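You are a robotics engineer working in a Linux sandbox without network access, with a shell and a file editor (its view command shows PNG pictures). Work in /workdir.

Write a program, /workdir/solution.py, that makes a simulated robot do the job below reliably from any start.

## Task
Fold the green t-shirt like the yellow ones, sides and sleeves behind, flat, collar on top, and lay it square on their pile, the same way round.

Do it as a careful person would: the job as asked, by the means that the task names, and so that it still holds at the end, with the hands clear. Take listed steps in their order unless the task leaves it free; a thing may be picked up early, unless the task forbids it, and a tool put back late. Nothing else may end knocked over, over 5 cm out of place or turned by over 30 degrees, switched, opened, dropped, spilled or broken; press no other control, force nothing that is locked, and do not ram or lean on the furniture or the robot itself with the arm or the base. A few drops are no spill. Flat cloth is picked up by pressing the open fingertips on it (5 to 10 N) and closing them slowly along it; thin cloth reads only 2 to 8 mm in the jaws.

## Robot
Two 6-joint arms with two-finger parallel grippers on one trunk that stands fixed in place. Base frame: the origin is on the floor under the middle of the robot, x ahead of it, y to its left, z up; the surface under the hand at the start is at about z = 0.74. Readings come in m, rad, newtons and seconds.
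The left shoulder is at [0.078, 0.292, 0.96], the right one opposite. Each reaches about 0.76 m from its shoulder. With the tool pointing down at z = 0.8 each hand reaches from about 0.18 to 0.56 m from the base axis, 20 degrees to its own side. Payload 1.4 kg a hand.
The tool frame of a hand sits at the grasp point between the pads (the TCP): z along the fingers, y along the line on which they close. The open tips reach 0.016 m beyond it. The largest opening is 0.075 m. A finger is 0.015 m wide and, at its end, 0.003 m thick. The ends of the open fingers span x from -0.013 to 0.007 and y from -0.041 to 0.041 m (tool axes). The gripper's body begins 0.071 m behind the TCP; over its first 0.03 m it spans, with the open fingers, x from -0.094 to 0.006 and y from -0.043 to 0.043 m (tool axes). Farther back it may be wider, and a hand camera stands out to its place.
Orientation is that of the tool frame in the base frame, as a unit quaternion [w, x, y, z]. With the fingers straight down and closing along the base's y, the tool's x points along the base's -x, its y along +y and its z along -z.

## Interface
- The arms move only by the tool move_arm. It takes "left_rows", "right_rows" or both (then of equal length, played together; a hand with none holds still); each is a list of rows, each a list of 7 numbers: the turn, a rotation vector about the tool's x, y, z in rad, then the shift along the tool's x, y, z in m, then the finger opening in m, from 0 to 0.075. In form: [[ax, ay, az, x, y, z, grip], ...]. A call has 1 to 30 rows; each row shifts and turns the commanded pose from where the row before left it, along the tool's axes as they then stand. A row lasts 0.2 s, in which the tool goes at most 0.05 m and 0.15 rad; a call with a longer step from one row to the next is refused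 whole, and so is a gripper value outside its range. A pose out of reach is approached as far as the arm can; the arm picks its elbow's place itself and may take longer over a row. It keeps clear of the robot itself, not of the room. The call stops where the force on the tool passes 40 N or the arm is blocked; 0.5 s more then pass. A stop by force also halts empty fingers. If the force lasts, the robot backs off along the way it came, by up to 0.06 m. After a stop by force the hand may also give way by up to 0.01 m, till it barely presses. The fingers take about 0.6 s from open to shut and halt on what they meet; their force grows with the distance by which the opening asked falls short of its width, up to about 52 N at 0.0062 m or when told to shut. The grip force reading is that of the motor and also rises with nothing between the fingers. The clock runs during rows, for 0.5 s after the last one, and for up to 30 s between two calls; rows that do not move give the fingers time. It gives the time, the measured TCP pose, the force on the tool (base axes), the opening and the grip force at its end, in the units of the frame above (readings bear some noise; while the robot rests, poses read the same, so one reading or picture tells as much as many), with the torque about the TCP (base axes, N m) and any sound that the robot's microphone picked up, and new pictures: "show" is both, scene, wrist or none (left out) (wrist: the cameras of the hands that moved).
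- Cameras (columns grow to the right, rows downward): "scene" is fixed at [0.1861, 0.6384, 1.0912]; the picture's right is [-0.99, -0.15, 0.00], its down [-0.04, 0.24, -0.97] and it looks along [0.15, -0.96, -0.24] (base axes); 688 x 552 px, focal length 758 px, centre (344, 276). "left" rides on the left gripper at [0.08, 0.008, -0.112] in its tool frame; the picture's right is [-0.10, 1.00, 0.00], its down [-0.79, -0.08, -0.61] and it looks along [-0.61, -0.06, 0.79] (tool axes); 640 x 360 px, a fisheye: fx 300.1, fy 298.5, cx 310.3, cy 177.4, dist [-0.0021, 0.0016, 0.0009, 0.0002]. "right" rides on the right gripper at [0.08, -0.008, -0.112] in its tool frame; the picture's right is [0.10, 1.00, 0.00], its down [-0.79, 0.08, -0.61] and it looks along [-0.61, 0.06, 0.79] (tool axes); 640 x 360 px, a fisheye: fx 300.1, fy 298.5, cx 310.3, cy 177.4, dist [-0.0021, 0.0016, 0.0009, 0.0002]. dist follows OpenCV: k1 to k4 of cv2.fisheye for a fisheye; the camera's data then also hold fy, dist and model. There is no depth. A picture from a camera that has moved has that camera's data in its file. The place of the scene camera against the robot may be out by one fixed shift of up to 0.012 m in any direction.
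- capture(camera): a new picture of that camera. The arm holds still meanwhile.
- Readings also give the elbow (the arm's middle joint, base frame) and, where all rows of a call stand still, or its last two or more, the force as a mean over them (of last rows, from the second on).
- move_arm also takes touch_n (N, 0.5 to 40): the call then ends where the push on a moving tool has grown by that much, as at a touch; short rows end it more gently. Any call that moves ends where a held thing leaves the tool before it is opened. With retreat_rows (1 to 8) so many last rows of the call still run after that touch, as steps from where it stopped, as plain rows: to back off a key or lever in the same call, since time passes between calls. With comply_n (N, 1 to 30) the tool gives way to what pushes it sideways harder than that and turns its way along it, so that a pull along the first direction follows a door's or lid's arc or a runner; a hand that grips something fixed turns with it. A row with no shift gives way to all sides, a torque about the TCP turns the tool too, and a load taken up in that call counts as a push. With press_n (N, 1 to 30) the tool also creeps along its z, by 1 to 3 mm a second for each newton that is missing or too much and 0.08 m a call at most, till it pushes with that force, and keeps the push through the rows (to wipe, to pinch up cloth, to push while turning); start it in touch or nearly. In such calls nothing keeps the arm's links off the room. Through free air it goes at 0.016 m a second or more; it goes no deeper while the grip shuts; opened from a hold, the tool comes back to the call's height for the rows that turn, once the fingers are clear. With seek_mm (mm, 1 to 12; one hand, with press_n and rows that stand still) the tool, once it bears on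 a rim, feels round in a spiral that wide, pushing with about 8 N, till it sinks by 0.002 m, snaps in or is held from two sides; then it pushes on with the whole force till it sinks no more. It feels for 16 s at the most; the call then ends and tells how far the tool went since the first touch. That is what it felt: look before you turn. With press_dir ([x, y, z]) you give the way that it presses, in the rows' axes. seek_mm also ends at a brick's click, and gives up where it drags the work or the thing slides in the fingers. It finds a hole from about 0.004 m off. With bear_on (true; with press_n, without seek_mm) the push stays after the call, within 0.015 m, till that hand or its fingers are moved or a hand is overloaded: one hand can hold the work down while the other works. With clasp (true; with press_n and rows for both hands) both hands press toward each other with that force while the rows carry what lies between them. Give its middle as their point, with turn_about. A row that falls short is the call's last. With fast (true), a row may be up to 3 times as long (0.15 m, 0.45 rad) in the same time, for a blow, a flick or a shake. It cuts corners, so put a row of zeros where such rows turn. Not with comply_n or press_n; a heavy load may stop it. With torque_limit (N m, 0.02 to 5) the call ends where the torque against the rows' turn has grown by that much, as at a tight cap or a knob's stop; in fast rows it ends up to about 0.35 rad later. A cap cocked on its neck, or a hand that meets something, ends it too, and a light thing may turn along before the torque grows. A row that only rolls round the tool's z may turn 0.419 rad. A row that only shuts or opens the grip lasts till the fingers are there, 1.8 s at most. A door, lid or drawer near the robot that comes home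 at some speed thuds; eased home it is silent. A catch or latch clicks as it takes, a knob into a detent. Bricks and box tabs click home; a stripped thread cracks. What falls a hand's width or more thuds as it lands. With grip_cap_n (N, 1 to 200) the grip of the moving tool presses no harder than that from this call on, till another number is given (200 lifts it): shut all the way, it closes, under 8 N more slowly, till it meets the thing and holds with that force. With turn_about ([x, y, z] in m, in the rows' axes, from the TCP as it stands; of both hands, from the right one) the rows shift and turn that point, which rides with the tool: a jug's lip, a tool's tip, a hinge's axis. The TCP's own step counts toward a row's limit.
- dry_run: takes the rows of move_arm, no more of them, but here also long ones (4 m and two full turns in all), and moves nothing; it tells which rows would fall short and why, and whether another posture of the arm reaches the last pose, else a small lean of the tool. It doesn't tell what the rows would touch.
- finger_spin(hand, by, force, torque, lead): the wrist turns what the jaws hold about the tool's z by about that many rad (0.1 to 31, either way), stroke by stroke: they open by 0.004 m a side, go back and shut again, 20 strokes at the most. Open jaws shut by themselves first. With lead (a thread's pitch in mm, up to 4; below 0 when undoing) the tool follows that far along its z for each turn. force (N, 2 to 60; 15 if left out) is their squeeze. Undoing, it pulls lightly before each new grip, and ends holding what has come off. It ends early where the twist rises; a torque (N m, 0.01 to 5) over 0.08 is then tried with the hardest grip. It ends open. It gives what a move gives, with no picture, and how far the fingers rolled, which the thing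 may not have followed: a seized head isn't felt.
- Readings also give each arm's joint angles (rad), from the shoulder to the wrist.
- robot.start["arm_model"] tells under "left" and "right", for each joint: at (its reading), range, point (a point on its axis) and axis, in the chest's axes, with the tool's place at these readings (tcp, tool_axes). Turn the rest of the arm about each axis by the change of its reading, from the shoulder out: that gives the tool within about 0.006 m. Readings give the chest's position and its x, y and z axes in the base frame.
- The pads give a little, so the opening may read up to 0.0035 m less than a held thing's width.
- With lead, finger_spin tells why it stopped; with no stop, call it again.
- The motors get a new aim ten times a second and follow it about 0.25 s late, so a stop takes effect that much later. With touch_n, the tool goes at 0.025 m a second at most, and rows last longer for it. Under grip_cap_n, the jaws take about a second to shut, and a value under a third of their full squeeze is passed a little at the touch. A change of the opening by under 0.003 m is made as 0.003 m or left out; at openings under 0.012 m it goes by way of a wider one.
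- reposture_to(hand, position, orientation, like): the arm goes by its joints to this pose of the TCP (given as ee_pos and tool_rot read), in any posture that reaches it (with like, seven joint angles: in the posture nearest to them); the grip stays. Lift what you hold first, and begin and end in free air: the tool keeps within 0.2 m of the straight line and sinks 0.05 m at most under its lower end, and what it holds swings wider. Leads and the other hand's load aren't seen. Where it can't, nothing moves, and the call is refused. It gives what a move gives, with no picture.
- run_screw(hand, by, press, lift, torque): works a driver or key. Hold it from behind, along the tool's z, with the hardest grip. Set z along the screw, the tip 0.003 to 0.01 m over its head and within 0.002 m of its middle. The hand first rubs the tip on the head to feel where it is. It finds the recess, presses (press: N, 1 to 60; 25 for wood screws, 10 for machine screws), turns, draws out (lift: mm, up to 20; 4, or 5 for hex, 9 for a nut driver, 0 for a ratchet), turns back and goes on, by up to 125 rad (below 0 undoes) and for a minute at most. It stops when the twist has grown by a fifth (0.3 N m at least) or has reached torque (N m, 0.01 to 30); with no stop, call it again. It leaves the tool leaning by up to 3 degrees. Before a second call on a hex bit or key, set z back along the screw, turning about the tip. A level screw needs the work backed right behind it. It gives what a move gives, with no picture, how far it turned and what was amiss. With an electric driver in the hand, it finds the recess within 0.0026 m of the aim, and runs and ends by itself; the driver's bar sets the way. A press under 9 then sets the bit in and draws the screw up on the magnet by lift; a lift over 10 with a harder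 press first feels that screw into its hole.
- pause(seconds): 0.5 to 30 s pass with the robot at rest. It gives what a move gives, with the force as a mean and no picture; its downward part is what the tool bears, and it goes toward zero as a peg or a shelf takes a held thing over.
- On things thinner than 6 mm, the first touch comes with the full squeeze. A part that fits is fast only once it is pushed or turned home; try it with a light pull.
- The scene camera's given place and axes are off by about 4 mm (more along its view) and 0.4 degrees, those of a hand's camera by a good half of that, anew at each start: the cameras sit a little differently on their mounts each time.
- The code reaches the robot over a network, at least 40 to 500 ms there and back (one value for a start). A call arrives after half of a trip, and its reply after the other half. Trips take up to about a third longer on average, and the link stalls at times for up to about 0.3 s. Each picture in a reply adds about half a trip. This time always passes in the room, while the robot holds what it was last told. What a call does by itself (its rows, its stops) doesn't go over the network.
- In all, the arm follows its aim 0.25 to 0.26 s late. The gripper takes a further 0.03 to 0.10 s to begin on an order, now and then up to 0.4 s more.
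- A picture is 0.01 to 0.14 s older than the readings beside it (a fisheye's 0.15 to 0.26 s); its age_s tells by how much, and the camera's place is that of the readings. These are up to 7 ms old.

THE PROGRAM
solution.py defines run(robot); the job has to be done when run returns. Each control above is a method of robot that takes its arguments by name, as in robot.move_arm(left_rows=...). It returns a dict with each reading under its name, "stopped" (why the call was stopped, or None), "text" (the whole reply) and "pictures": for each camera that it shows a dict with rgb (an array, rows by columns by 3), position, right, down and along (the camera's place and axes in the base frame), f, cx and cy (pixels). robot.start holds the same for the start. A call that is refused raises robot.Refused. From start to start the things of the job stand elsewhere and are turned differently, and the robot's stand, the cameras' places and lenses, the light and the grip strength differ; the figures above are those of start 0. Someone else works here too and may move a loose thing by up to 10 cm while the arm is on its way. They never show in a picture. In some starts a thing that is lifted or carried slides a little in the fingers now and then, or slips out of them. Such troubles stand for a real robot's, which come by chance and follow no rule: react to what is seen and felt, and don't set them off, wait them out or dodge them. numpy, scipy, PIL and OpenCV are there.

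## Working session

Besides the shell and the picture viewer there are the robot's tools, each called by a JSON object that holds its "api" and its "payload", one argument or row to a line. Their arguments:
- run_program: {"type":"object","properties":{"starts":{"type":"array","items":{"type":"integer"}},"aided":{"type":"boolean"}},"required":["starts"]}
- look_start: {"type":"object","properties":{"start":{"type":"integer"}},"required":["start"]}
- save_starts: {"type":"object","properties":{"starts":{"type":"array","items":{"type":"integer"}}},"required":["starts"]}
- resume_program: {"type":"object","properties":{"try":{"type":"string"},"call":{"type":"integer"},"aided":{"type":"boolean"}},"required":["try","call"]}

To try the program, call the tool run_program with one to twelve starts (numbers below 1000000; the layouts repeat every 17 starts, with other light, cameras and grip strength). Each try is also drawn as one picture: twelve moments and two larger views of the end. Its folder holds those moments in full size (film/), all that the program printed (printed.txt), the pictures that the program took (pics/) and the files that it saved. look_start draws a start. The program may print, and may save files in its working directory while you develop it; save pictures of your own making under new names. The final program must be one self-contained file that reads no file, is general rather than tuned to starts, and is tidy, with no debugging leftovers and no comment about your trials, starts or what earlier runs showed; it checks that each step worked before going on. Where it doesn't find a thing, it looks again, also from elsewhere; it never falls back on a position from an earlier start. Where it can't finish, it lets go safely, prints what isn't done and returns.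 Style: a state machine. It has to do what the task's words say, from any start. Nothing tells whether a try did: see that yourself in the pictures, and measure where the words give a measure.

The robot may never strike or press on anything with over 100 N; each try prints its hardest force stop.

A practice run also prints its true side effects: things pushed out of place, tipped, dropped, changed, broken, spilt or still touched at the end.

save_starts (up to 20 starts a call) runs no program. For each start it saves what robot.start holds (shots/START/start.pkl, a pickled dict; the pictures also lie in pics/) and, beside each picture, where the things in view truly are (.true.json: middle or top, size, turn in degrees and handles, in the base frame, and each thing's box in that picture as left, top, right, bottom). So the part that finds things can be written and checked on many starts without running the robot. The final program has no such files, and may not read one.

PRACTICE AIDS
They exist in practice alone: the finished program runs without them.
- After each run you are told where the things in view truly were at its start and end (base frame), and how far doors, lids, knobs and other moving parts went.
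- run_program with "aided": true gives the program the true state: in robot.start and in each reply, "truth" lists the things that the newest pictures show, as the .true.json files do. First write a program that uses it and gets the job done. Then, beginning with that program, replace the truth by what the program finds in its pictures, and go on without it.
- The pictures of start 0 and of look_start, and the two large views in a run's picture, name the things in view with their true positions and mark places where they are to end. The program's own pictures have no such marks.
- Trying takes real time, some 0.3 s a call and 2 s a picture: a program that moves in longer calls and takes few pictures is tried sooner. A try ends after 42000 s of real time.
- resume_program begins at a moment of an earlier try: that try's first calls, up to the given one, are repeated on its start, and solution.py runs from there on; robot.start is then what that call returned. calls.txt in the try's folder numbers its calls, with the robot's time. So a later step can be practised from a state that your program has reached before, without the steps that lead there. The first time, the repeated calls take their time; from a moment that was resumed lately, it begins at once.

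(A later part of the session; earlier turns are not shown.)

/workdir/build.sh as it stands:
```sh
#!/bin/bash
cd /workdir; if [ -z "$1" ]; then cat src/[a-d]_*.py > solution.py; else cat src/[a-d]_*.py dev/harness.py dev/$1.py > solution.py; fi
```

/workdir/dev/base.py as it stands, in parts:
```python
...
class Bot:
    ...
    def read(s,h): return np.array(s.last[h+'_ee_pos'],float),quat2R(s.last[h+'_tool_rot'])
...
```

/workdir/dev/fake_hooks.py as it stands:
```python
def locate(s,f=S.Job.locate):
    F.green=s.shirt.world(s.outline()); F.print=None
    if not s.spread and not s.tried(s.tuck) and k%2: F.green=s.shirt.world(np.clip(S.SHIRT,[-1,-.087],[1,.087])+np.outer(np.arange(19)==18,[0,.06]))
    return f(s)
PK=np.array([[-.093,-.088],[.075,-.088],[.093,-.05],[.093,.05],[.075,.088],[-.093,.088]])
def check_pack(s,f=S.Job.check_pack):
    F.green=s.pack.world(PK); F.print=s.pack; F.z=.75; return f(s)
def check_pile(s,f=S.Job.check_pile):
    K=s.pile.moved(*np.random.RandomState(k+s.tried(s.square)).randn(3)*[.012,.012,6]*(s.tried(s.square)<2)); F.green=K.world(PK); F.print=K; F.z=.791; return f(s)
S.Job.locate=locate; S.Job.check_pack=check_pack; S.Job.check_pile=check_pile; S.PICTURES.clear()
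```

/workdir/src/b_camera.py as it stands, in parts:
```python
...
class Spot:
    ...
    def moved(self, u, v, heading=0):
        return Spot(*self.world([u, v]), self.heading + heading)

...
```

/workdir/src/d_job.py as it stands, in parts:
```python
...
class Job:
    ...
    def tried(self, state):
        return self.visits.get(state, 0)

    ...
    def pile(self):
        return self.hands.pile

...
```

```bash
cd /workdir && cat src/d_job.py
```

```text
# ------------------------------------------------------------------ the job

HALF_WIDTH = 0.085      # of the shirt with its sides folded in
LENGTH = 0.396          # from the hem to the collar's tips
ROLL = 0.01             # height of the rim where the cloth is folded
CORNERS = np.array([[-.5, -.5], [.5, -.5], [.5, .5], [-.5, .5]])
SHORT = 0.04            # the tow ends this far short, which leaves room for a last, measured pull


class Job:
    """The state machine. Each state does one step, checks it, and returns the next state."""

    cuff_goal, cuff_apex, cuff_tilt, hem_goal = (0.29, 0.018), 0.1, 0, 0.034
    apex, overhang = 0.17, 0.018
    pull_inside, pull_opening, pull_lift = 0.018, 0.05, 0.02

    def __init__(self, robot):
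        self.hands = Hands(robot)
        self.seen = [View(self.hands, hand, robot.start["pictures"][hand]) for hand in HANDS]
        self.shirt = self.neck = self.bulge = self.pack = self.size = None
        self.spread = ["right", "left"]     # the sides that are not folded in yet
        self.visits = {}

    def run(self):
        # For each state: how often it may be entered, and where to go on when it fails.
        rules = {self.survey: (3, self.survey),
                 self.check_shirt: (12, self.check_shirt),
                 self.centre: (4, self.check_shirt),
                 self.fold_side: (6, self.check_shirt),
                 self.check_strip: (10, self.check_strip),
                 self.tuck: (4, self.check_strip),
                 self.fold_half: (4, self.check_strip),
                 self.check_pack: (8, self.check_pack),
                 self.tow: (4, self.check_pack),
                 self.check_pile: (8, self.check_pack),
                 self.square: (3, self.check_pile)}
        state = self.survey
        while state is not None:
            most, fallback = rules[state]
            self.visits[state] = self.tried(state) + 1
            if self.tried(state) > most:
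                print(f"Not done: the shirt is not folded and square on the pile; the step '{state.__name__}' did not work.")
                break
            try:
                state = state()
            except (Failed, self.hands.robot.Refused) as error:
                print(f"{state.__name__}: {error}")
                state = fallback
                self.hands.let_go()
        self.hands.travel(PARKED, OPEN)

    def tried(self, state):
        return self.visits.get(state, 0)

    @property
    def pile(self):
        return self.hands.pile

    # Looking

    def look_over(self, place):
        """Both hands look down on the table round this place."""
        shift = np.r_[np.clip(place - np.array([0.43, 0]), [-0.08, -0.05], [0.04, 0.05]), 0, 0, 0, 0]
        poses = {hand: [0.43, 0.17, 0.98, -78, 10, -5] if hand in self.spread else [0.43, 0.145, 0.96, -78, 10, 2]
                 for hand in HANDS}
        self.seen = self.hands.look({hand: mirrored(pose, hand) + shift for hand, pose in poses.items()}, 0.02)
        return self.seen

    def look_round(self, place):
        """The right hand looks down on this place from two opposite sides."""
        out = Spot(*place, bearing(place - self.hands.arms["right"].foot))
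        poses = [out.pose(-0.05, -side * 0.03, 0.28, 85 * side, -12 * side, -10) for side in (1, -1)]
        poses.sort(key=lambda pose: abs(pose[3] - self.hands.here("right", out.heading)[3]))
        self.seen = [self.hands.look({"right": pose}, OPEN)[0] for pose in poses]
        return self.seen

    def set_pile(self, views):
        pile = find_pile(views)
        if pile is None:
            raise Failed("the pile is not in sight")
        self.hands.pile = pile

    def set_pack(self, near, level):
        pack, size = find_pack(self.look_round(near), self.pack, level + ROLL)
        if pack is None:
            raise Failed("the folded shirt is not in sight")
        self.pack, self.size = pack, size

    def outline(self):
        """The shirt's outline with the sides folded so far."""
        low, high = (SIDE[side] * (1 if side in self.spread else HALF_WIDTH) for side in ("right", "left"))
        return np.clip(SHIRT, [-1, low], [1, high])

    def locate(self):
        """Look again where the shirt lies."""
        views, outline = self.look_over(self.shirt.world([0.2, 0])), self.outline()
        rough, score = search(views, "green", CLOTH, outline, self.shirt.heading + np.arange(-30, 31, 3))
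        if score < 0.4:
            raise Failed("the green shirt is not in sight")
        self.shirt = fit_part(rim_points(views, CLOTH), rough, outline, [0.2, 0], 0.3)

    def work_spot(self):
        """Where both hands reach all of the shirt and it is clear of the pile."""
        rim = blend(SHIRT, 60)
        for y in np.arange(0.008, 0.1, 0.008):
            spot = Spot(0.25, y, -1)
            if self.pile.distance(np.c_[spot.world(rim), [TABLE] * len(rim)]).min() > 0.022:
                break
        return spot.moved(0, -0.012) if self.spread == ["left"] else spot

    def off_centre(self):
        hem, collar = self.work_spot().local(self.shirt.world([[0, 0], [LENGTH, 0]]))
        slack = 1 + 0.3 * self.tried(self.centre) + 0.5 * (2 - len(self.spread))
        return max(abs(hem[0]) / 0.018, abs(hem[1]) / 0.025, abs(collar[1]) / 0.035) > slack

    # States

    def survey(self):
        """Find the shirt and the pile; each new try looks from elsewhere."""
        aside = [(0, 0), (0.07, 0.08), (-0.04, -0.08)][self.tried(self.survey) - 1]
        views = self.seen + self.hands.look({"left": [0.37 + aside[0], 0.06 + aside[1], 0.96, -10, 0, 0],
                                             "right": [0.33 + aside[0], -0.40 + aside[1], 1.0, -5, 0, 0]}, OPEN)
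        rough, score = search(views, "yellow", PILE_RIM, FOLDED)
        if score < 0.2:
            raise Failed("the pile is not in sight")
        pile_views = self.look_round(rough.origin)
        self.shirt = find_shirt(views + self.look_over(np.add([0.43, 0], aside)))
        if self.shirt is None:
            raise Failed("the green shirt is not in sight")
        self.set_pile(pile_views)
        return self.centre if self.off_centre() else self.fold_side

    def check_shirt(self):
        self.locate()
        return self.centre if self.off_centre() else self.fold_side if self.spread else self.check_strip

    def centre(self):
        """Slide the shirt to the work spot, pressing where it is drawn rather than pushed."""
        shirt, goal = self.shirt, self.work_spot()
        cloth = np.mgrid[0.02:0.38:0.04, -0.14:0.15:0.04].reshape(2, -1).T
        moves = shirt.local(goal.world(cloth)) - cloth
        moves /= np.linalg.norm(moves, axis=1, keepdims=True) + 0.01

        def pushing(u):
            offsets = cloth - np.c_[0 * cloth[:, 0] + u, 0.115 * np.sign(cloth[:, 1])]
            return (np.linalg.norm(offsets, axis=1) + (offsets * moves).sum(1)).sum()

        def way(hand, u):
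            k, v = SIDE[hand], 0.115 if hand in self.spread else 0.062
            first, last = (spot.pose(u, k * v, 0, -45 * k) for spot in (shirt, goal))
            return blend([first, last + 0.1 * (last - first)], 7)

        choices = [{hand: way(hand, u) for hand in HANDS} for u in sorted((0.05, 0.13, 0.22, 0.3), key=pushing)]
        self.hands.slide(self.hands.best_plan(choices, [[25, 1, 20]] * 2), 6, 0.045)
        self.shirt = goal
        return self.check_shirt

    def fold_side(self):
        """Fold one side onto the back: its own hand takes the cuff, the other one the hem's corner."""
        side = self.spread[0]
        k, other, points = SIDE[side], OTHER[side], rim_points(self.seen, CLOTH)
        sleeve = fit_part(points, self.shirt, SHIRT, [0.285, k * 0.21], 0.07)
        hem = fit_part(points, self.shirt, SHIRT, [0.02, k * 0.14], 0.07)
        edges = {side: sleeve.moved(0.283, k * 0.2275, k * 121), other: hem.moved(0.024, k * 0.1505, k * 90)}
        cuff = arc(edges[side].pose(-0.007, 0, 0, -90 * k, 0, 5),
                   self.shirt.pose(self.cuff_goal[0], -k * self.cuff_goal[1], 0.02, -20 * k, self.cuff_tilt * k, 10), self.cuff_apex)
        choices = [{side: cuff, other: arc(edges[other].pose(-0.007, 0, 0, (about - 90) * k),
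                                           hem.pose(0.024, k * self.hem_goal, 0.016, about * k, tilt * k), 0.045)}
                   for about, tilt in ((0, 15), (165, -15))]
        paths = self.hands.pinch(self.hands.best_plan(choices, [LEVEL, LOOSE, LOOSE]), edges, 0.028)
        self.spread.pop(0)
        self.lay_over({hand: paths[hand] for hand in (other, side)}, self.shirt.axes @ [0, -k])
        return self.check_shirt if self.spread else self.check_strip

    def lay_over(self, paths, onward):
        """Carry a flap over and let it go. If that is cut short, the hands that still hold finish one by one."""
        hands, wipe = self.hands, np.r_[0.03 * onward, 0.016]
        if hands.carry(paths):
            hands.release({hand: wipe for hand in paths})
            return
        for hand, path in sorted(paths.items(), key=lambda item: hands.holds(item[0])):
            if hands.holds(hand):
                done = np.linalg.norm(path[:-1, :3] - hands.pose(hand)[:3], axis=1).argmin()
                rest = blend(np.vstack([hands.here(hand, path[done, 3]), path[done + 1:]]), len(path))
                hands.carry(hands.plan({hand: rest}, [FIXED, LOOSE, LOOSE])[0])
            hands.release({hand: wipe})
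            hands.travel({hand: PARKED[hand]})

    def check_strip(self):
        """With both sides folded in, nothing may stand out sideways."""
        self.locate()
        self.neck = fit_part(rim_points(self.seen, CLOTH), self.shirt, SHIRT, [0.39, 0], 0.065)
        local = np.vstack([points[SIDE[view.hand] * points[:, 1] > 0] for view in self.seen
                           for points in [self.shirt.local(rim_points([view], TABLE + ROLL))]])
        local = local[(abs(local - [0.2, 0]) < [0.24, 0.27]).all(1)]
        if len(local) < 20:
            raise Failed("the green shirt is not in sight")
        self.bulge = local[np.argsort(abs(local[:, 1]))[-3]]
        if abs(self.bulge[1]) > HALF_WIDTH + 0.028 and self.tried(self.tuck) < 4:
            return self.tuck
        return self.centre if self.off_centre() else self.fold_half

    def tuck(self):
        """Fold in what still stands out."""
        u, v = self.bulge
        hand = "left" if v > 0 else "right"
        k, u = SIDE[hand], max(u, 0.028) if u < 0.2 else u - 0.012
        edge = self.shirt.moved(u, v, 90 * k)
        edge = onto_rim(rim_points(self.seen, CLOTH), edge, 0.01, 0.04) or edge
        beyond = abs(self.shirt.local(edge.origin)[1]) - HALF_WIDTH
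        path = arc(edge.pose(-0.007, 0, 0, -90 * k),
                   self.shirt.pose(u, k * min(HALF_WIDTH + 0.03 - beyond, 0.055), 0.018, 0, 15 * k), 0.65 * beyond)
        self.hands.go({OTHER[hand]: PARKED[OTHER[hand]]})
        paths = self.hands.best_plan([{hand: path}], [LEVEL, LOOSE, LOOSE])
        self.lay_over(self.hands.pinch(paths, {hand: edge}, 0.028), -edge.axes[:, 0])
        return self.check_strip

    def fold_half(self):
        """Take the shoulders and lay them on the hem, which brings the front and the collar to the top."""
        hands = self.hands
        hem = fit_part(rim_points(self.seen, CLOTH + 0.003), self.shirt, self.outline(), [0.02, 0], 0.13)
        edges = {hand: self.neck.moved(0.382, k * 0.072, k * 15) for hand, k in SIDE.items()}
        wishes = {}
        for hand, k in SIDE.items():
            first = edges[hand].pose(-0.01, 0, 0, -90 * k, 0, 20)
            last = hem.pose(0.039 - self.overhang, k * 0.066, 0.03, -95 * k, 20 * k, 25)
            wishes[hand] = first + np.outer(blend([0, 0.07, 0.26, 0.5, 0.77, 1], 16), last - first)
            wishes[hand][:, 2] += self.apex * blend([0, 0.4, 0.76, 0.88, 0.52, 0], 16)
        paths = hands.pinch(hands.best_plan([wishes], [LEVEL, LOOSE, LOOSE]), edges, 0.032, CLOTH + 0.001)
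        if not hands.carry(paths, 0.028):
            done = np.linalg.norm(paths["right"][:, :3] - hands.pose("right")[:3], axis=1).argmin()
            if done < 12:
                hands.follow({hand: raised(path[done::-1], 0.008) for hand, path in paths.items()})
                hands.release({hand: np.r_[self.neck.axes @ [0.02, 0], 0.016] for hand in HANDS})
                raise Failed("the shoulders did not get over, and were laid back")
            hands.follow({hand: path[done:] for hand, path in paths.items()})
        hands.release({hand: np.r_[hem.axes @ [-0.032, 0.01 * k], 0.016] for hand, k in SIDE.items()}, 0.024)
        self.pack = hem.moved(0.08, 0, 180)
        return self.check_pack

    def check_pack(self):
        """Look where the pile and the folded shirt are now."""
        self.hands.go({"left": PARKED["left"]})
        if not self.tried(self.tow):
            self.set_pile(self.look_round(self.pile.origin))
        self.set_pack(self.pack.origin, TABLE)
        return self.check_pile if np.linalg.norm(self.pile.local(self.pack.origin)) < 0.08 else self.tow

    def tow(self):
        """Draw the folded shirt by a corner of its fold round in a curve and up onto the pile."""
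        hands, pack, pile = self.hands, self.pack, self.pile
        corner = onto_corner(rim_points(self.seen, TABLE + ROLL), pack.moved(*-self.size / 2, -135), 0.04, 0.06)
        if corner is None:
            raise Failed("the folded shirt's corner is not in sight")
        wish = corner.pose(-0.016, -0.008, 0, 75, 0, 8)
        paths = hands.best_plan([{"right": wish[None]}], [LEVEL])
        (aim,) = hands.pinch(paths, {"right": corner}, 0.052, TABLE + ROLL, onto_corner)["right"]
        start = hands.here("right")
        held = pack.local((wish + start - aim)[:2] - 0.01 * corner.axes[:, 0])
        turning = wrapped(pile.heading - pack.heading + 90) - 90
        first = Spot(*start[:2], pack.heading + bearing(held))
        last = Spot(*pile.world(held + [SHORT, 0]), first.heading + turning)
        places, headings, heights = tow_path(first, last, pile, hands.arms["right"].foot)
        count = len(places)
        wish = np.c_[places, TABLE + heights, start[3] + headings - headings[0] + blend([0, 12, 12, 12, 12], count),
                     blend([0, 10, 25, 25, 20], count), [8] * count]
        wish[0] = start
        paths, _ = hands.plan({"right": wish}, [FIXED] + [[10, 20, 20]] * 6)
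        arrived = hands.carry(paths, 0.022)
        if arrived:
            hands.catch_up("right", paths["right"][-1])
        done = np.linalg.norm(places - hands.pose("right")[:2], axis=1).argmin()
        towed = Spot(*places[done], headings[done])
        self.pack = towed.moved(-np.linalg.norm(held), 0, -bearing(held))
        hands.release({"right": np.r_[towed.axes @ [0.04, 0], 0.012]}, 0.035)
        return self.check_pile if arrived else self.check_pack

    def check_pile(self):
        """The shirt has to lie square on the pile, the same way round, and be of its size."""
        self.set_pack(self.pile.origin, PILE_TOP)
        self.hands.pile = follow_pile(self.seen, self.pile)
        if self.tried(self.square) < 3 and self.pulls():
            return self.square
        wanted = np.array([Pile.length, Pile.width])
        off = abs(self.pile.local(self.pack.world(CORNERS * self.size)) - CORNERS * wanted).max()
        print("Done: the folded shirt lies square on the pile." if max(off, *abs(self.size - wanted)) < 0.025 else
              "Not done: the folded shirt lies on the pile, but does not match it.",
              f"It measures {100 * self.size[1]:.1f} by {100 * self.size[0]:.1f} cm;",
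              f"its edges are up to {100 * off:.1f} cm off the pile's.")
        return None

    def pulls(self):
        """Places on the fold, each with the pull there that would square the shirt better; the best comes first.

        Only the fold gives a hold on all layers. A pull moves the shirt along it and turns it by its moment."""
        gyration, lever, found = 0.06, 0.1, []
        turning = wrapped(self.pile.heading - self.pack.heading)
        midway = self.pack.moved(0, 0, turning / 2)
        needed = np.r_[midway.local(self.pile.origin), lever * np.radians(turning)]
        for v in np.linspace(-0.06, 0.06, 13):
            hold = np.array([0.015 - self.size[0] / 2, v])
            across = np.array([-v, hold[0]])
            ways = np.radians(bearing(hold) + np.arange(-24, 25, 3))
            forces = np.c_[np.cos(ways), np.sin(ways)]
            motions = np.c_[forces, lever * forces @ across / gyration ** 2]
            motion = max(motions / np.linalg.norm(motions, axis=1, keepdims=True), key=needed.dot)
            motion = motion * max(motion @ needed, 0)
            gain = np.linalg.norm(needed) - np.linalg.norm(needed - motion)
            if gain > 0.009:
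                pull = midway.axes @ (motion[:2] + across * motion[2] / lever)
                found.append((gain - 0.03 * abs(v), self.pack.moved(-self.size[0] / 2, v, 180), pull))
        return [pull[1:] for pull in sorted(found, key=lambda pull: -pull[0])]

    def square(self):
        """Pinch the shirt's fold and draw it into line with the pile."""
        hands = self.hands
        for edge, pull in self.pulls():
            outward, choices = edge.axes[:, 0], []
            for side in (1, -1):
                first = edge.pose(-self.pull_inside, 0, Pile.height + 0.008, 90 * side)
                last = raised(first, self.pull_lift) + np.r_[pull - 0.007 * outward, 0, 0, 12 * side, 0]
                choices.append({"right": arc(first, last, 0.008, 5)})
            try:
                paths = hands.best_plan(choices, [LEVEL, [5, 15, 15]])
            except Failed:
                continue
            paths = hands.pinch(paths, {"right": edge}, self.pull_opening, PILE_TOP + ROLL, onto_fold)
            if hands.carry(paths, 0.012):
                hands.catch_up("right", paths["right"][-1])
            hands.release({"right": np.r_[0.04 * outward, 0.012]}, 0.035)
            return self.check_pile
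        raise Failed("the hand does not reach the shirt's fold")


def run(robot):
    Job(robot).run()
```

```bash
cd /workdir && cat dev/fake.py && cat dev/harness.py
```

```text
"""Kinematics-only stand-in for the robot with drawn pictures of an ideal cloth, to catch errors before a real try."""
import sys,os,pickle,json,time,numpy as np,cv2
sys.path.insert(0,'/workdir')
import solution as S
from scipy.spatial.transform import Rotation as Rot
HANDS=S.HANDS; quat2R=lambda q:Rot.from_quat([*q[1:],q[0]]).as_matrix()
def shirt_truth(t):
    c=np.array(t['own_corners']+[t['neck']])[:,:2]; M=np.array([[0,-.1507],[0,.1507],[.306,.2303],[.306,-.2303],[.385,0]])
    a=M-M.mean(0); b=c-c.mean(0); ang=np.arctan2((a[:,0]*b[:,1]-a[:,1]*b[:,0]).sum(),(a*b).sum()); return S.Spot(*c.mean(0),np.degrees(ang)).moved(*-M.mean(0))
class Fake:
    class Refused(Exception): pass
    z=.742; print=None
    def __init__(s,k):
        s.start=pickle.load(open(f'/workdir/shots/{k%17}/start.pkl','rb'))
        T=s.start['truth']=sum([json.load(open(f'/workdir/shots/{k%17}/pics/000_{c}.true.json'))['things'] for c in('right','left','scene')],[]); s.cur=dict(s.start)
        s.green=shirt_truth([t for t in T if 'green' in t['name']][0]).world(S.SHIRT); y=[t for t in T if 'yellow' in t['name'] and t['centre'][2]>.76][0]; s.Q=S.Spot(*y['centre'][:2],y['yaw']+90)
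        b=S.Body(s); s.V={h:S.View(b,h,s.start['pictures'][h]) for h in HANDS}; px=np.dstack(np.meshgrid(np.arange(640.),np.arange(360.))).reshape(-1,2); s.rays={h:v.rays(px) for h,v in s.V.items()}
        s.start['pictures']={h:s.draw(h) for h in HANDS}
    def draw(s,h):
        v=s.V[h]; v.place,v.frame=np.array(s.cur[h+'_ee_pos']),quat2R(s.cur[h+'_tool_rot']); im=np.full((360,640,3),(190,185,180),np.uint8)
        pr=[[-.08,-.03],[-.02,-.03],[-.02,.03],[-.08,.03]]
        for poly,z,c in sorted([(s.green,s.z,(60,110,65)),(s.Q.world(S.FOLDED),.771,(210,170,70)),(s.Q.world(pr),.772,(230,225,220))]+([(s.print.world(pr),s.z+.001,(230,225,220))] if s.print else []),key=lambda a:a[1]):
            m=cv2.fillPoly(np.zeros((2000,2000),np.uint8),[((poly+1)*1000).astype(np.int32)],1); g=((v.ground(s.rays[h],z)[:,:2]+1)*1000).astype(np.float32).reshape(360,640,2)
            im[cv2.remap(m,g[...,0],g[...,1],cv2.INTER_NEAREST)>0]=c
        p,a=v.camera(); return dict(v.picture,rgb=im,position=p,right=a[:,0],down=a[:,1],along=a[:,2])
    def move_arm(s,**kw):
        c=dict(s.cur)
        for h in HANDS:
            rows=kw.get(h+'_rows')
            if not rows: continue
            assert len(rows)<=30; json.dumps(rows)
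            p=np.array(c[h+'_ee_pos']); R=quat2R(c[h+'_tool_rot'])
            for r in rows:
                assert np.linalg.norm(r[:3])<=0.15*(3 if kw.get('fast') else 1) and np.linalg.norm(r[3:6])<=0.05*(3 if kw.get('fast') else 1) and 0<=r[6]<=0.075,r
                p=p+R@r[3:6]; R=R@S.turn(r[:3])
            if 'press_n' in kw: p=p+R[:,2]*.004; c[h+'_wrist_force']=[0,0,7.]
            q=Rot.from_matrix(R).as_quat(); c[h+'_ee_pos']=list(p); c[h+'_tool_rot']=[q[3],*q[:3]]; c[h+'_gripper_width']=max(r[6],0.004); n=len(rows)
        c['time']+=0.2*n+0.8; s.cur=c; c['pictures']={h:s.draw(h) for h in HANDS if kw.get(h+'_rows') and kw.get('show')}; return c
    def capture(s,camera): return {'pictures':{camera:s.draw(camera)},'truth':s.cur['truth'],'stopped':None}
    def pause(s,seconds): return s.cur
if __name__=='__main__':
    exec(open('/workdir/dev/fake_hooks.py').read())
    def bp(s,c,l,f=S.Body.plan):
        r=f(s,c,l); S.say('  COST',S.tag(),round(r[1],1)); return r
    S.Body.plan=bp; S.Spy.save=lambda s:None
    for k in map(int,sys.argv[1:]):
        d=f'/tmp/fake/start{k}'; os.makedirs(d,exist_ok=True); os.chdir(d); S._out=None; t=time.process_time()
        F=Fake(k); S.run(F); T=open('say.txt').read().split('\n'); print(k,k%17,'t=%.0f cpu=%.0f'%(F.cur['time'],time.process_time()-t),[l for l in T if 'PRINT' in l][:3],' '.join(':'.join(l.split()[1:]) for l in T if 'COST' in l and float(l.split()[-1])>12))

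# ---------------------------------------------------------------- development harness
import os as _os, pickle as _pickle, time as _time, sys as _sys
np.set_printoptions(precision=3, suppress=True, linewidth=200)
_out = None
def say(*a):
    global _out
    if _out is None: _out = open('say.txt', 'w')
    _print(*a, file=_out, flush=True)
_print = print
def print(*a): _print(*a); say('PRINT', *a)
def start_no(): return int(_os.getcwd().split('start')[-1].split('_')[0])
def run_no(): return int(_os.getcwd().split('/')[-1].split('_')[0])
def truth(r, name):
    t = r.get('truth')
    if isinstance(t, dict): t = t.get('things')
    return [x for x in (t or []) if name in x['name']]
def mm(a): return str((np.asarray(a) * 1000).round().astype(int).tolist()).replace(' ', '')
Spot.__repr__ = lambda s: f'<{s.origin[0]:.3f},{s.origin[1]:.3f},{s.heading:.1f}>'
JOB = [None]
def tag():
    f, names = _sys._getframe(1), []
    while f: names.append(f.f_code.co_name); f = f.f_back
    names = [n for n in names[::-1] if hasattr(Job, n) or hasattr(Hands, n)]
    names = [n for n in names if n not in ('run', 'call', 'play', 'follow', 'travel', 'look', 'locate', 'look_over', 'look_round', 'lay_over', '__init__', 'set_pack')]
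    names = [n for i, n in enumerate(names) if i == 0 or n != names[i - 1]]
    if names and JOB[0] and hasattr(JOB[0], names[0]): names[0] += str(JOB[0].tried(getattr(JOB[0], names[0])))
    return '.'.join(names)
class Spy:
    def __init__(s, robot):
        s.r = robot; s.start = robot.start; s.Refused = robot.Refused; s.log = []; s.t0 = _time.time(); s.body = None; s.last = robot.start; s.told = ''
        s.keep(robot.start, 'start')
    def keep(s, r, t=None):
        d = {k: v for k, v in r.items() if k != 'text'}; d['tag'] = t or tag(); d.setdefault('pictures', None)
        if s.body:
            d['error'] = {h: a.error.copy() for h, a in s.body.arms.items()}
            d['job'] = {k: [*v.origin.tolist(), v.heading] for k, v in dict(vars(JOB[0]), pile=JOB[0].pile).items() if isinstance(v, Spot)}
        s.log.append(d)
    def move_arm(s, **kw):
        t = tag(); j = JOB[0]
        told = f'  KNOW shirt {j.shirt} neck {j.neck} pack {j.pack} pile {j.pile} bulge {getattr(j,"bulge",None)}'
        if told != s.told: say(told); s.told = told
        if any(t.endswith(e) for e in PICTURES): kw.setdefault('show', 'both' if t.endswith('carry') else 'wrist')
        r = s.r.move_arm(**kw); s.last = r; s.keep(r, t)
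        n = len(kw.get('left_rows') or kw['right_rows'])
        msg = f"{len(s.log)-1} {t} n={n} t={r['time']:.1f} rt={_time.time()-s.t0:.0f}"
        old = s.body.reply; s.body.reply = r
        for h in HANDS:
            if kw.get(h + '_rows'):
                p = s.body.pose(h); dp = s.body.reading(h)[0] - s.body.arms[h].place
                msg += f" | {h[0]} {mm(p*[1,1,1,.001,.001,.001])} d{mm(dp)} F{mm(np.array(r[h+'_wrist_force'])/1000)} w={r[h+'_gripper_width']*1000:.1f}/{r[h+'_grasp_force']:.0f}"
        s.body.reply = old
        say(msg)
        short = [k[:20] + ': ' + str(r[k]) for k in r if 'out of reach' in k]
        if r['stopped'] or short: say('  STOP', t, r['stopped'], short)
        g = truth(r, 'green')
        if g and r.get('pictures') and t.startswith('check'):
            y = [y for y in truth(r, 'yellow') if y['centre'][2] > .76]; g = g[0]
            S = Spot(*y[0]['centre'][:2], y[0]['yaw'] + 90) if 'pile' in t and y else j.pack or j.shirt
            for key in ('own_corners', 'corners'):
                P = np.array(g[key] + [g['neck']]); say('  RES', t, S, g['top_z'], key[:3], mm(np.c_[S.local(P), P[:, 2] - TABLE]))
        if t.endswith('views') and t.startswith('check'): s.save()
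        return r
    def capture(s, camera):
        r = s.r.capture(camera=camera); d = dict(s.last); d.update(r); s.keep(d); return r
    def __getattr__(s, k): return getattr(s.r, k)
    def save(s): _pickle.dump(s.log, open('log.pkl', 'wb'))
PICTURES = ['pinch.press', 'pinch.still', 'carry']
def run(robot):
    spy = Spy(robot); job = JOB[0] = Trial(spy); spy.body = job.hands
    try: job.run()
    finally: spy.save()
```

```bash
cd /workdir && python - <<'E'
p='dev/fake_hooks.py'; s=open(p).read()
s=s.replace("K=s.pile.moved(*np.random.RandomState(k+s.tried(s.square)).randn(3)*[.012,.012,6]*(s.tried(s.square)<2))","K=s.pile.moved(*(np.random.RandomState(k+s.tried(s.square)).randn(3)*[.012,.012,6]+[.035,0,0])*[1,.3,0,0][s.tried(s.square)])")
open(p,'w').write(s)
E
./build.sh e12 && export OMP_NUM_THREADS=1 && (timeout 550 python dev/fake.py 5100 5101 5102 5103 5104 5105 5106 5107 5108 > /tmp/f1.txt 2>&1 & timeout 550 python dev/fake.py 5109 5110 5111 5112 5113 5114 5115 5116 > /tmp/f2.txt 2>&1; wait; cat /tmp/f1.txt /tmp/f2.txt)
```

```text
Done: the folded shirt lies square on the pile. It measures 17.9 by 18.9 cm; its edges are up to 0.6 cm off the pile's.
5100 0 t=155 cpu=11 ["PRINT Done: the folded shirt lies square on the pile. It measures 17.9 by 18.9 cm; its edges are up to 0.6 cm off the pile's."] 
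Done: the folded shirt lies square on the pile. It measures 17.9 by 18.9 cm; its edges are up to 0.6 cm off the pile's.
5101 1 t=171 cpu=10 ["PRINT Done: the folded shirt lies square on the pile. It measures 17.9 by 18.9 cm; its edges are up to 0.6 cm off the pile's."] 
Done: the folded shirt lies square on the pile. It measures 17.8 by 18.8 cm; its edges are up to 0.7 cm off the pile's.
5102 2 t=143 cpu=9 ["PRINT Done: the folded shirt lies square on the pile. It measures 17.8 by 18.8 cm; its edges are up to 0.7 cm off the pile's."] 
Done: the folded shirt lies square on the pile. It measures 17.9 by 18.7 cm; its edges are up to 0.7 cm off the pile's.
5103 3 t=169 cpu=13 ["PRINT Done: the folded shirt lies square on the pile. It measures 17.9 by 18.7 cm; its edges are up to 0.7 cm off the pile's."] 
Done: the folded shirt lies square on the pile. It measures 17.8 by 18.9 cm; its edges are up to 1.5 cm off the pile's.
5104 4 t=135 cpu=13 ["PRINT Done: the folded shirt lies square on the pile. It measures 17.8 by 18.9 cm; its edges are up to 1.5 cm off the pile's."] 
Done: the folded shirt lies square on the pile. It measures 17.9 by 18.9 cm; its edges are up to 1.3 cm off the pile's.
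5105 5 t=151 cpu=14 ["PRINT Done: the folded shirt lies square on the pile. It measures 17.9 by 18.9 cm; its edges are up to 1.3 cm off the pile's."] 
Done: the folded shirt lies square on the pile. It measures 17.9 by 18.8 cm; its edges are up to 1.4 cm off the pile's.
5106 6 t=136 cpu=14 ["PRINT Done: the folded shirt lies square on the pile. It measures 17.9 by 18.8 cm; its edges are up to 1.4 cm off the pile's."] square1.release:16.1
Done: the folded shirt lies square on the pile. It measures 17.8 by 18.9 cm; its edges are up to 0.7 cm off the pile's.
5107 7 t=167 cpu=9 ["PRINT Done: the folded shirt lies square on the pile. It measures 17.8 by 18.9 cm; its edges are up to 0.7 cm off the pile's."] 
Done: the folded shirt lies square on the pile. It measures 17.9 by 18.8 cm; its edges are up to 0.6 cm off the pile's.
5108 8 t=156 cpu=12 ["PRINT Done: the folded shirt lies square on the pile. It measures 17.9 by 18.8 cm; its edges are up to 0.6 cm off the pile's."] 
Done: the folded shirt lies square on the pile. It measures 17.9 by 18.8 cm; its edges are up to 0.7 cm off the pile's.
5109 9 t=169 cpu=12 ["PRINT Done: the folded shirt lies square on the pile. It measures 17.9 by 18.8 cm; its edges are up to 0.7 cm off the pile's."] 
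Done: the folded shirt lies square on the pile. It measures 17.8 by 18.8 cm; its edges are up to 0.9 cm off the pile's.
5110 10 t=136 cpu=9 ["PRINT Done: the folded shirt lies square on the pile. It measures 17.8 by 18.8 cm; its edges are up to 0.9 cm off the pile's."] tow1:16.4
Done: the folded shirt lies square on the pile. It measures 17.8 by 18.9 cm; its edges are up to 0.6 cm off the pile's.
5111 11 t=172 cpu=9 ["PRINT Done: the folded shirt lies square on the pile. It measures 17.8 by 18.9 cm; its edges are up to 0.6 cm off the pile's."] 
Done: the folded shirt lies square on the pile. It measures 17.8 by 18.8 cm; its edges are up to 0.6 cm off the pile's.
5112 12 t=156 cpu=13 ["PRINT Done: the folded shirt lies square on the pile. It measures 17.8 by 18.8 cm; its edges are up to 0.6 cm off the pile's."] square1.release:inf square2.release:14.7
Done: the folded shirt lies square on the pile. It measures 17.9 by 18.8 cm; its edges are up to 0.6 cm off the pile's.
5113 13 t=170 cpu=15 ["PRINT Done: the folded shirt lies square on the pile. It measures 17.9 by 18.8 cm; its edges are up to 0.6 cm off the pile's."] fold_half1.release:12.5
Done: the folded shirt lies square on the pile. It measures 17.8 by 18.9 cm; its edges are up to 0.6 cm off the pile's.
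5114 14 t=156 cpu=14 ["PRINT Done: the folded shirt lies square on the pile. It measures 17.8 by 18.9 cm; its edges are up to 0.6 cm off the pile's."] tow1:13.8
Done: the folded shirt lies square on the pile. It measures 18.0 by 18.9 cm; its edges are up to 0.7 cm off the pile's.
5115 15 t=150 cpu=12 ["PRINT Done: the folded shirt lies square on the pile. It measures 18.0 by 18.9 cm; its edges are up to 0.7 cm off the pile's."] 
Done: the folded shirt lies square on the pile. It measures 17.8 by 18.8 cm; its edges are up to 0.7 cm off the pile's.
5116 16 t=155 cpu=9 ["PRINT Done: the folded shirt lies square on the pile. It measures 17.8 by 18.8 cm; its edges are up to 0.7 cm off the pile's."] 
```

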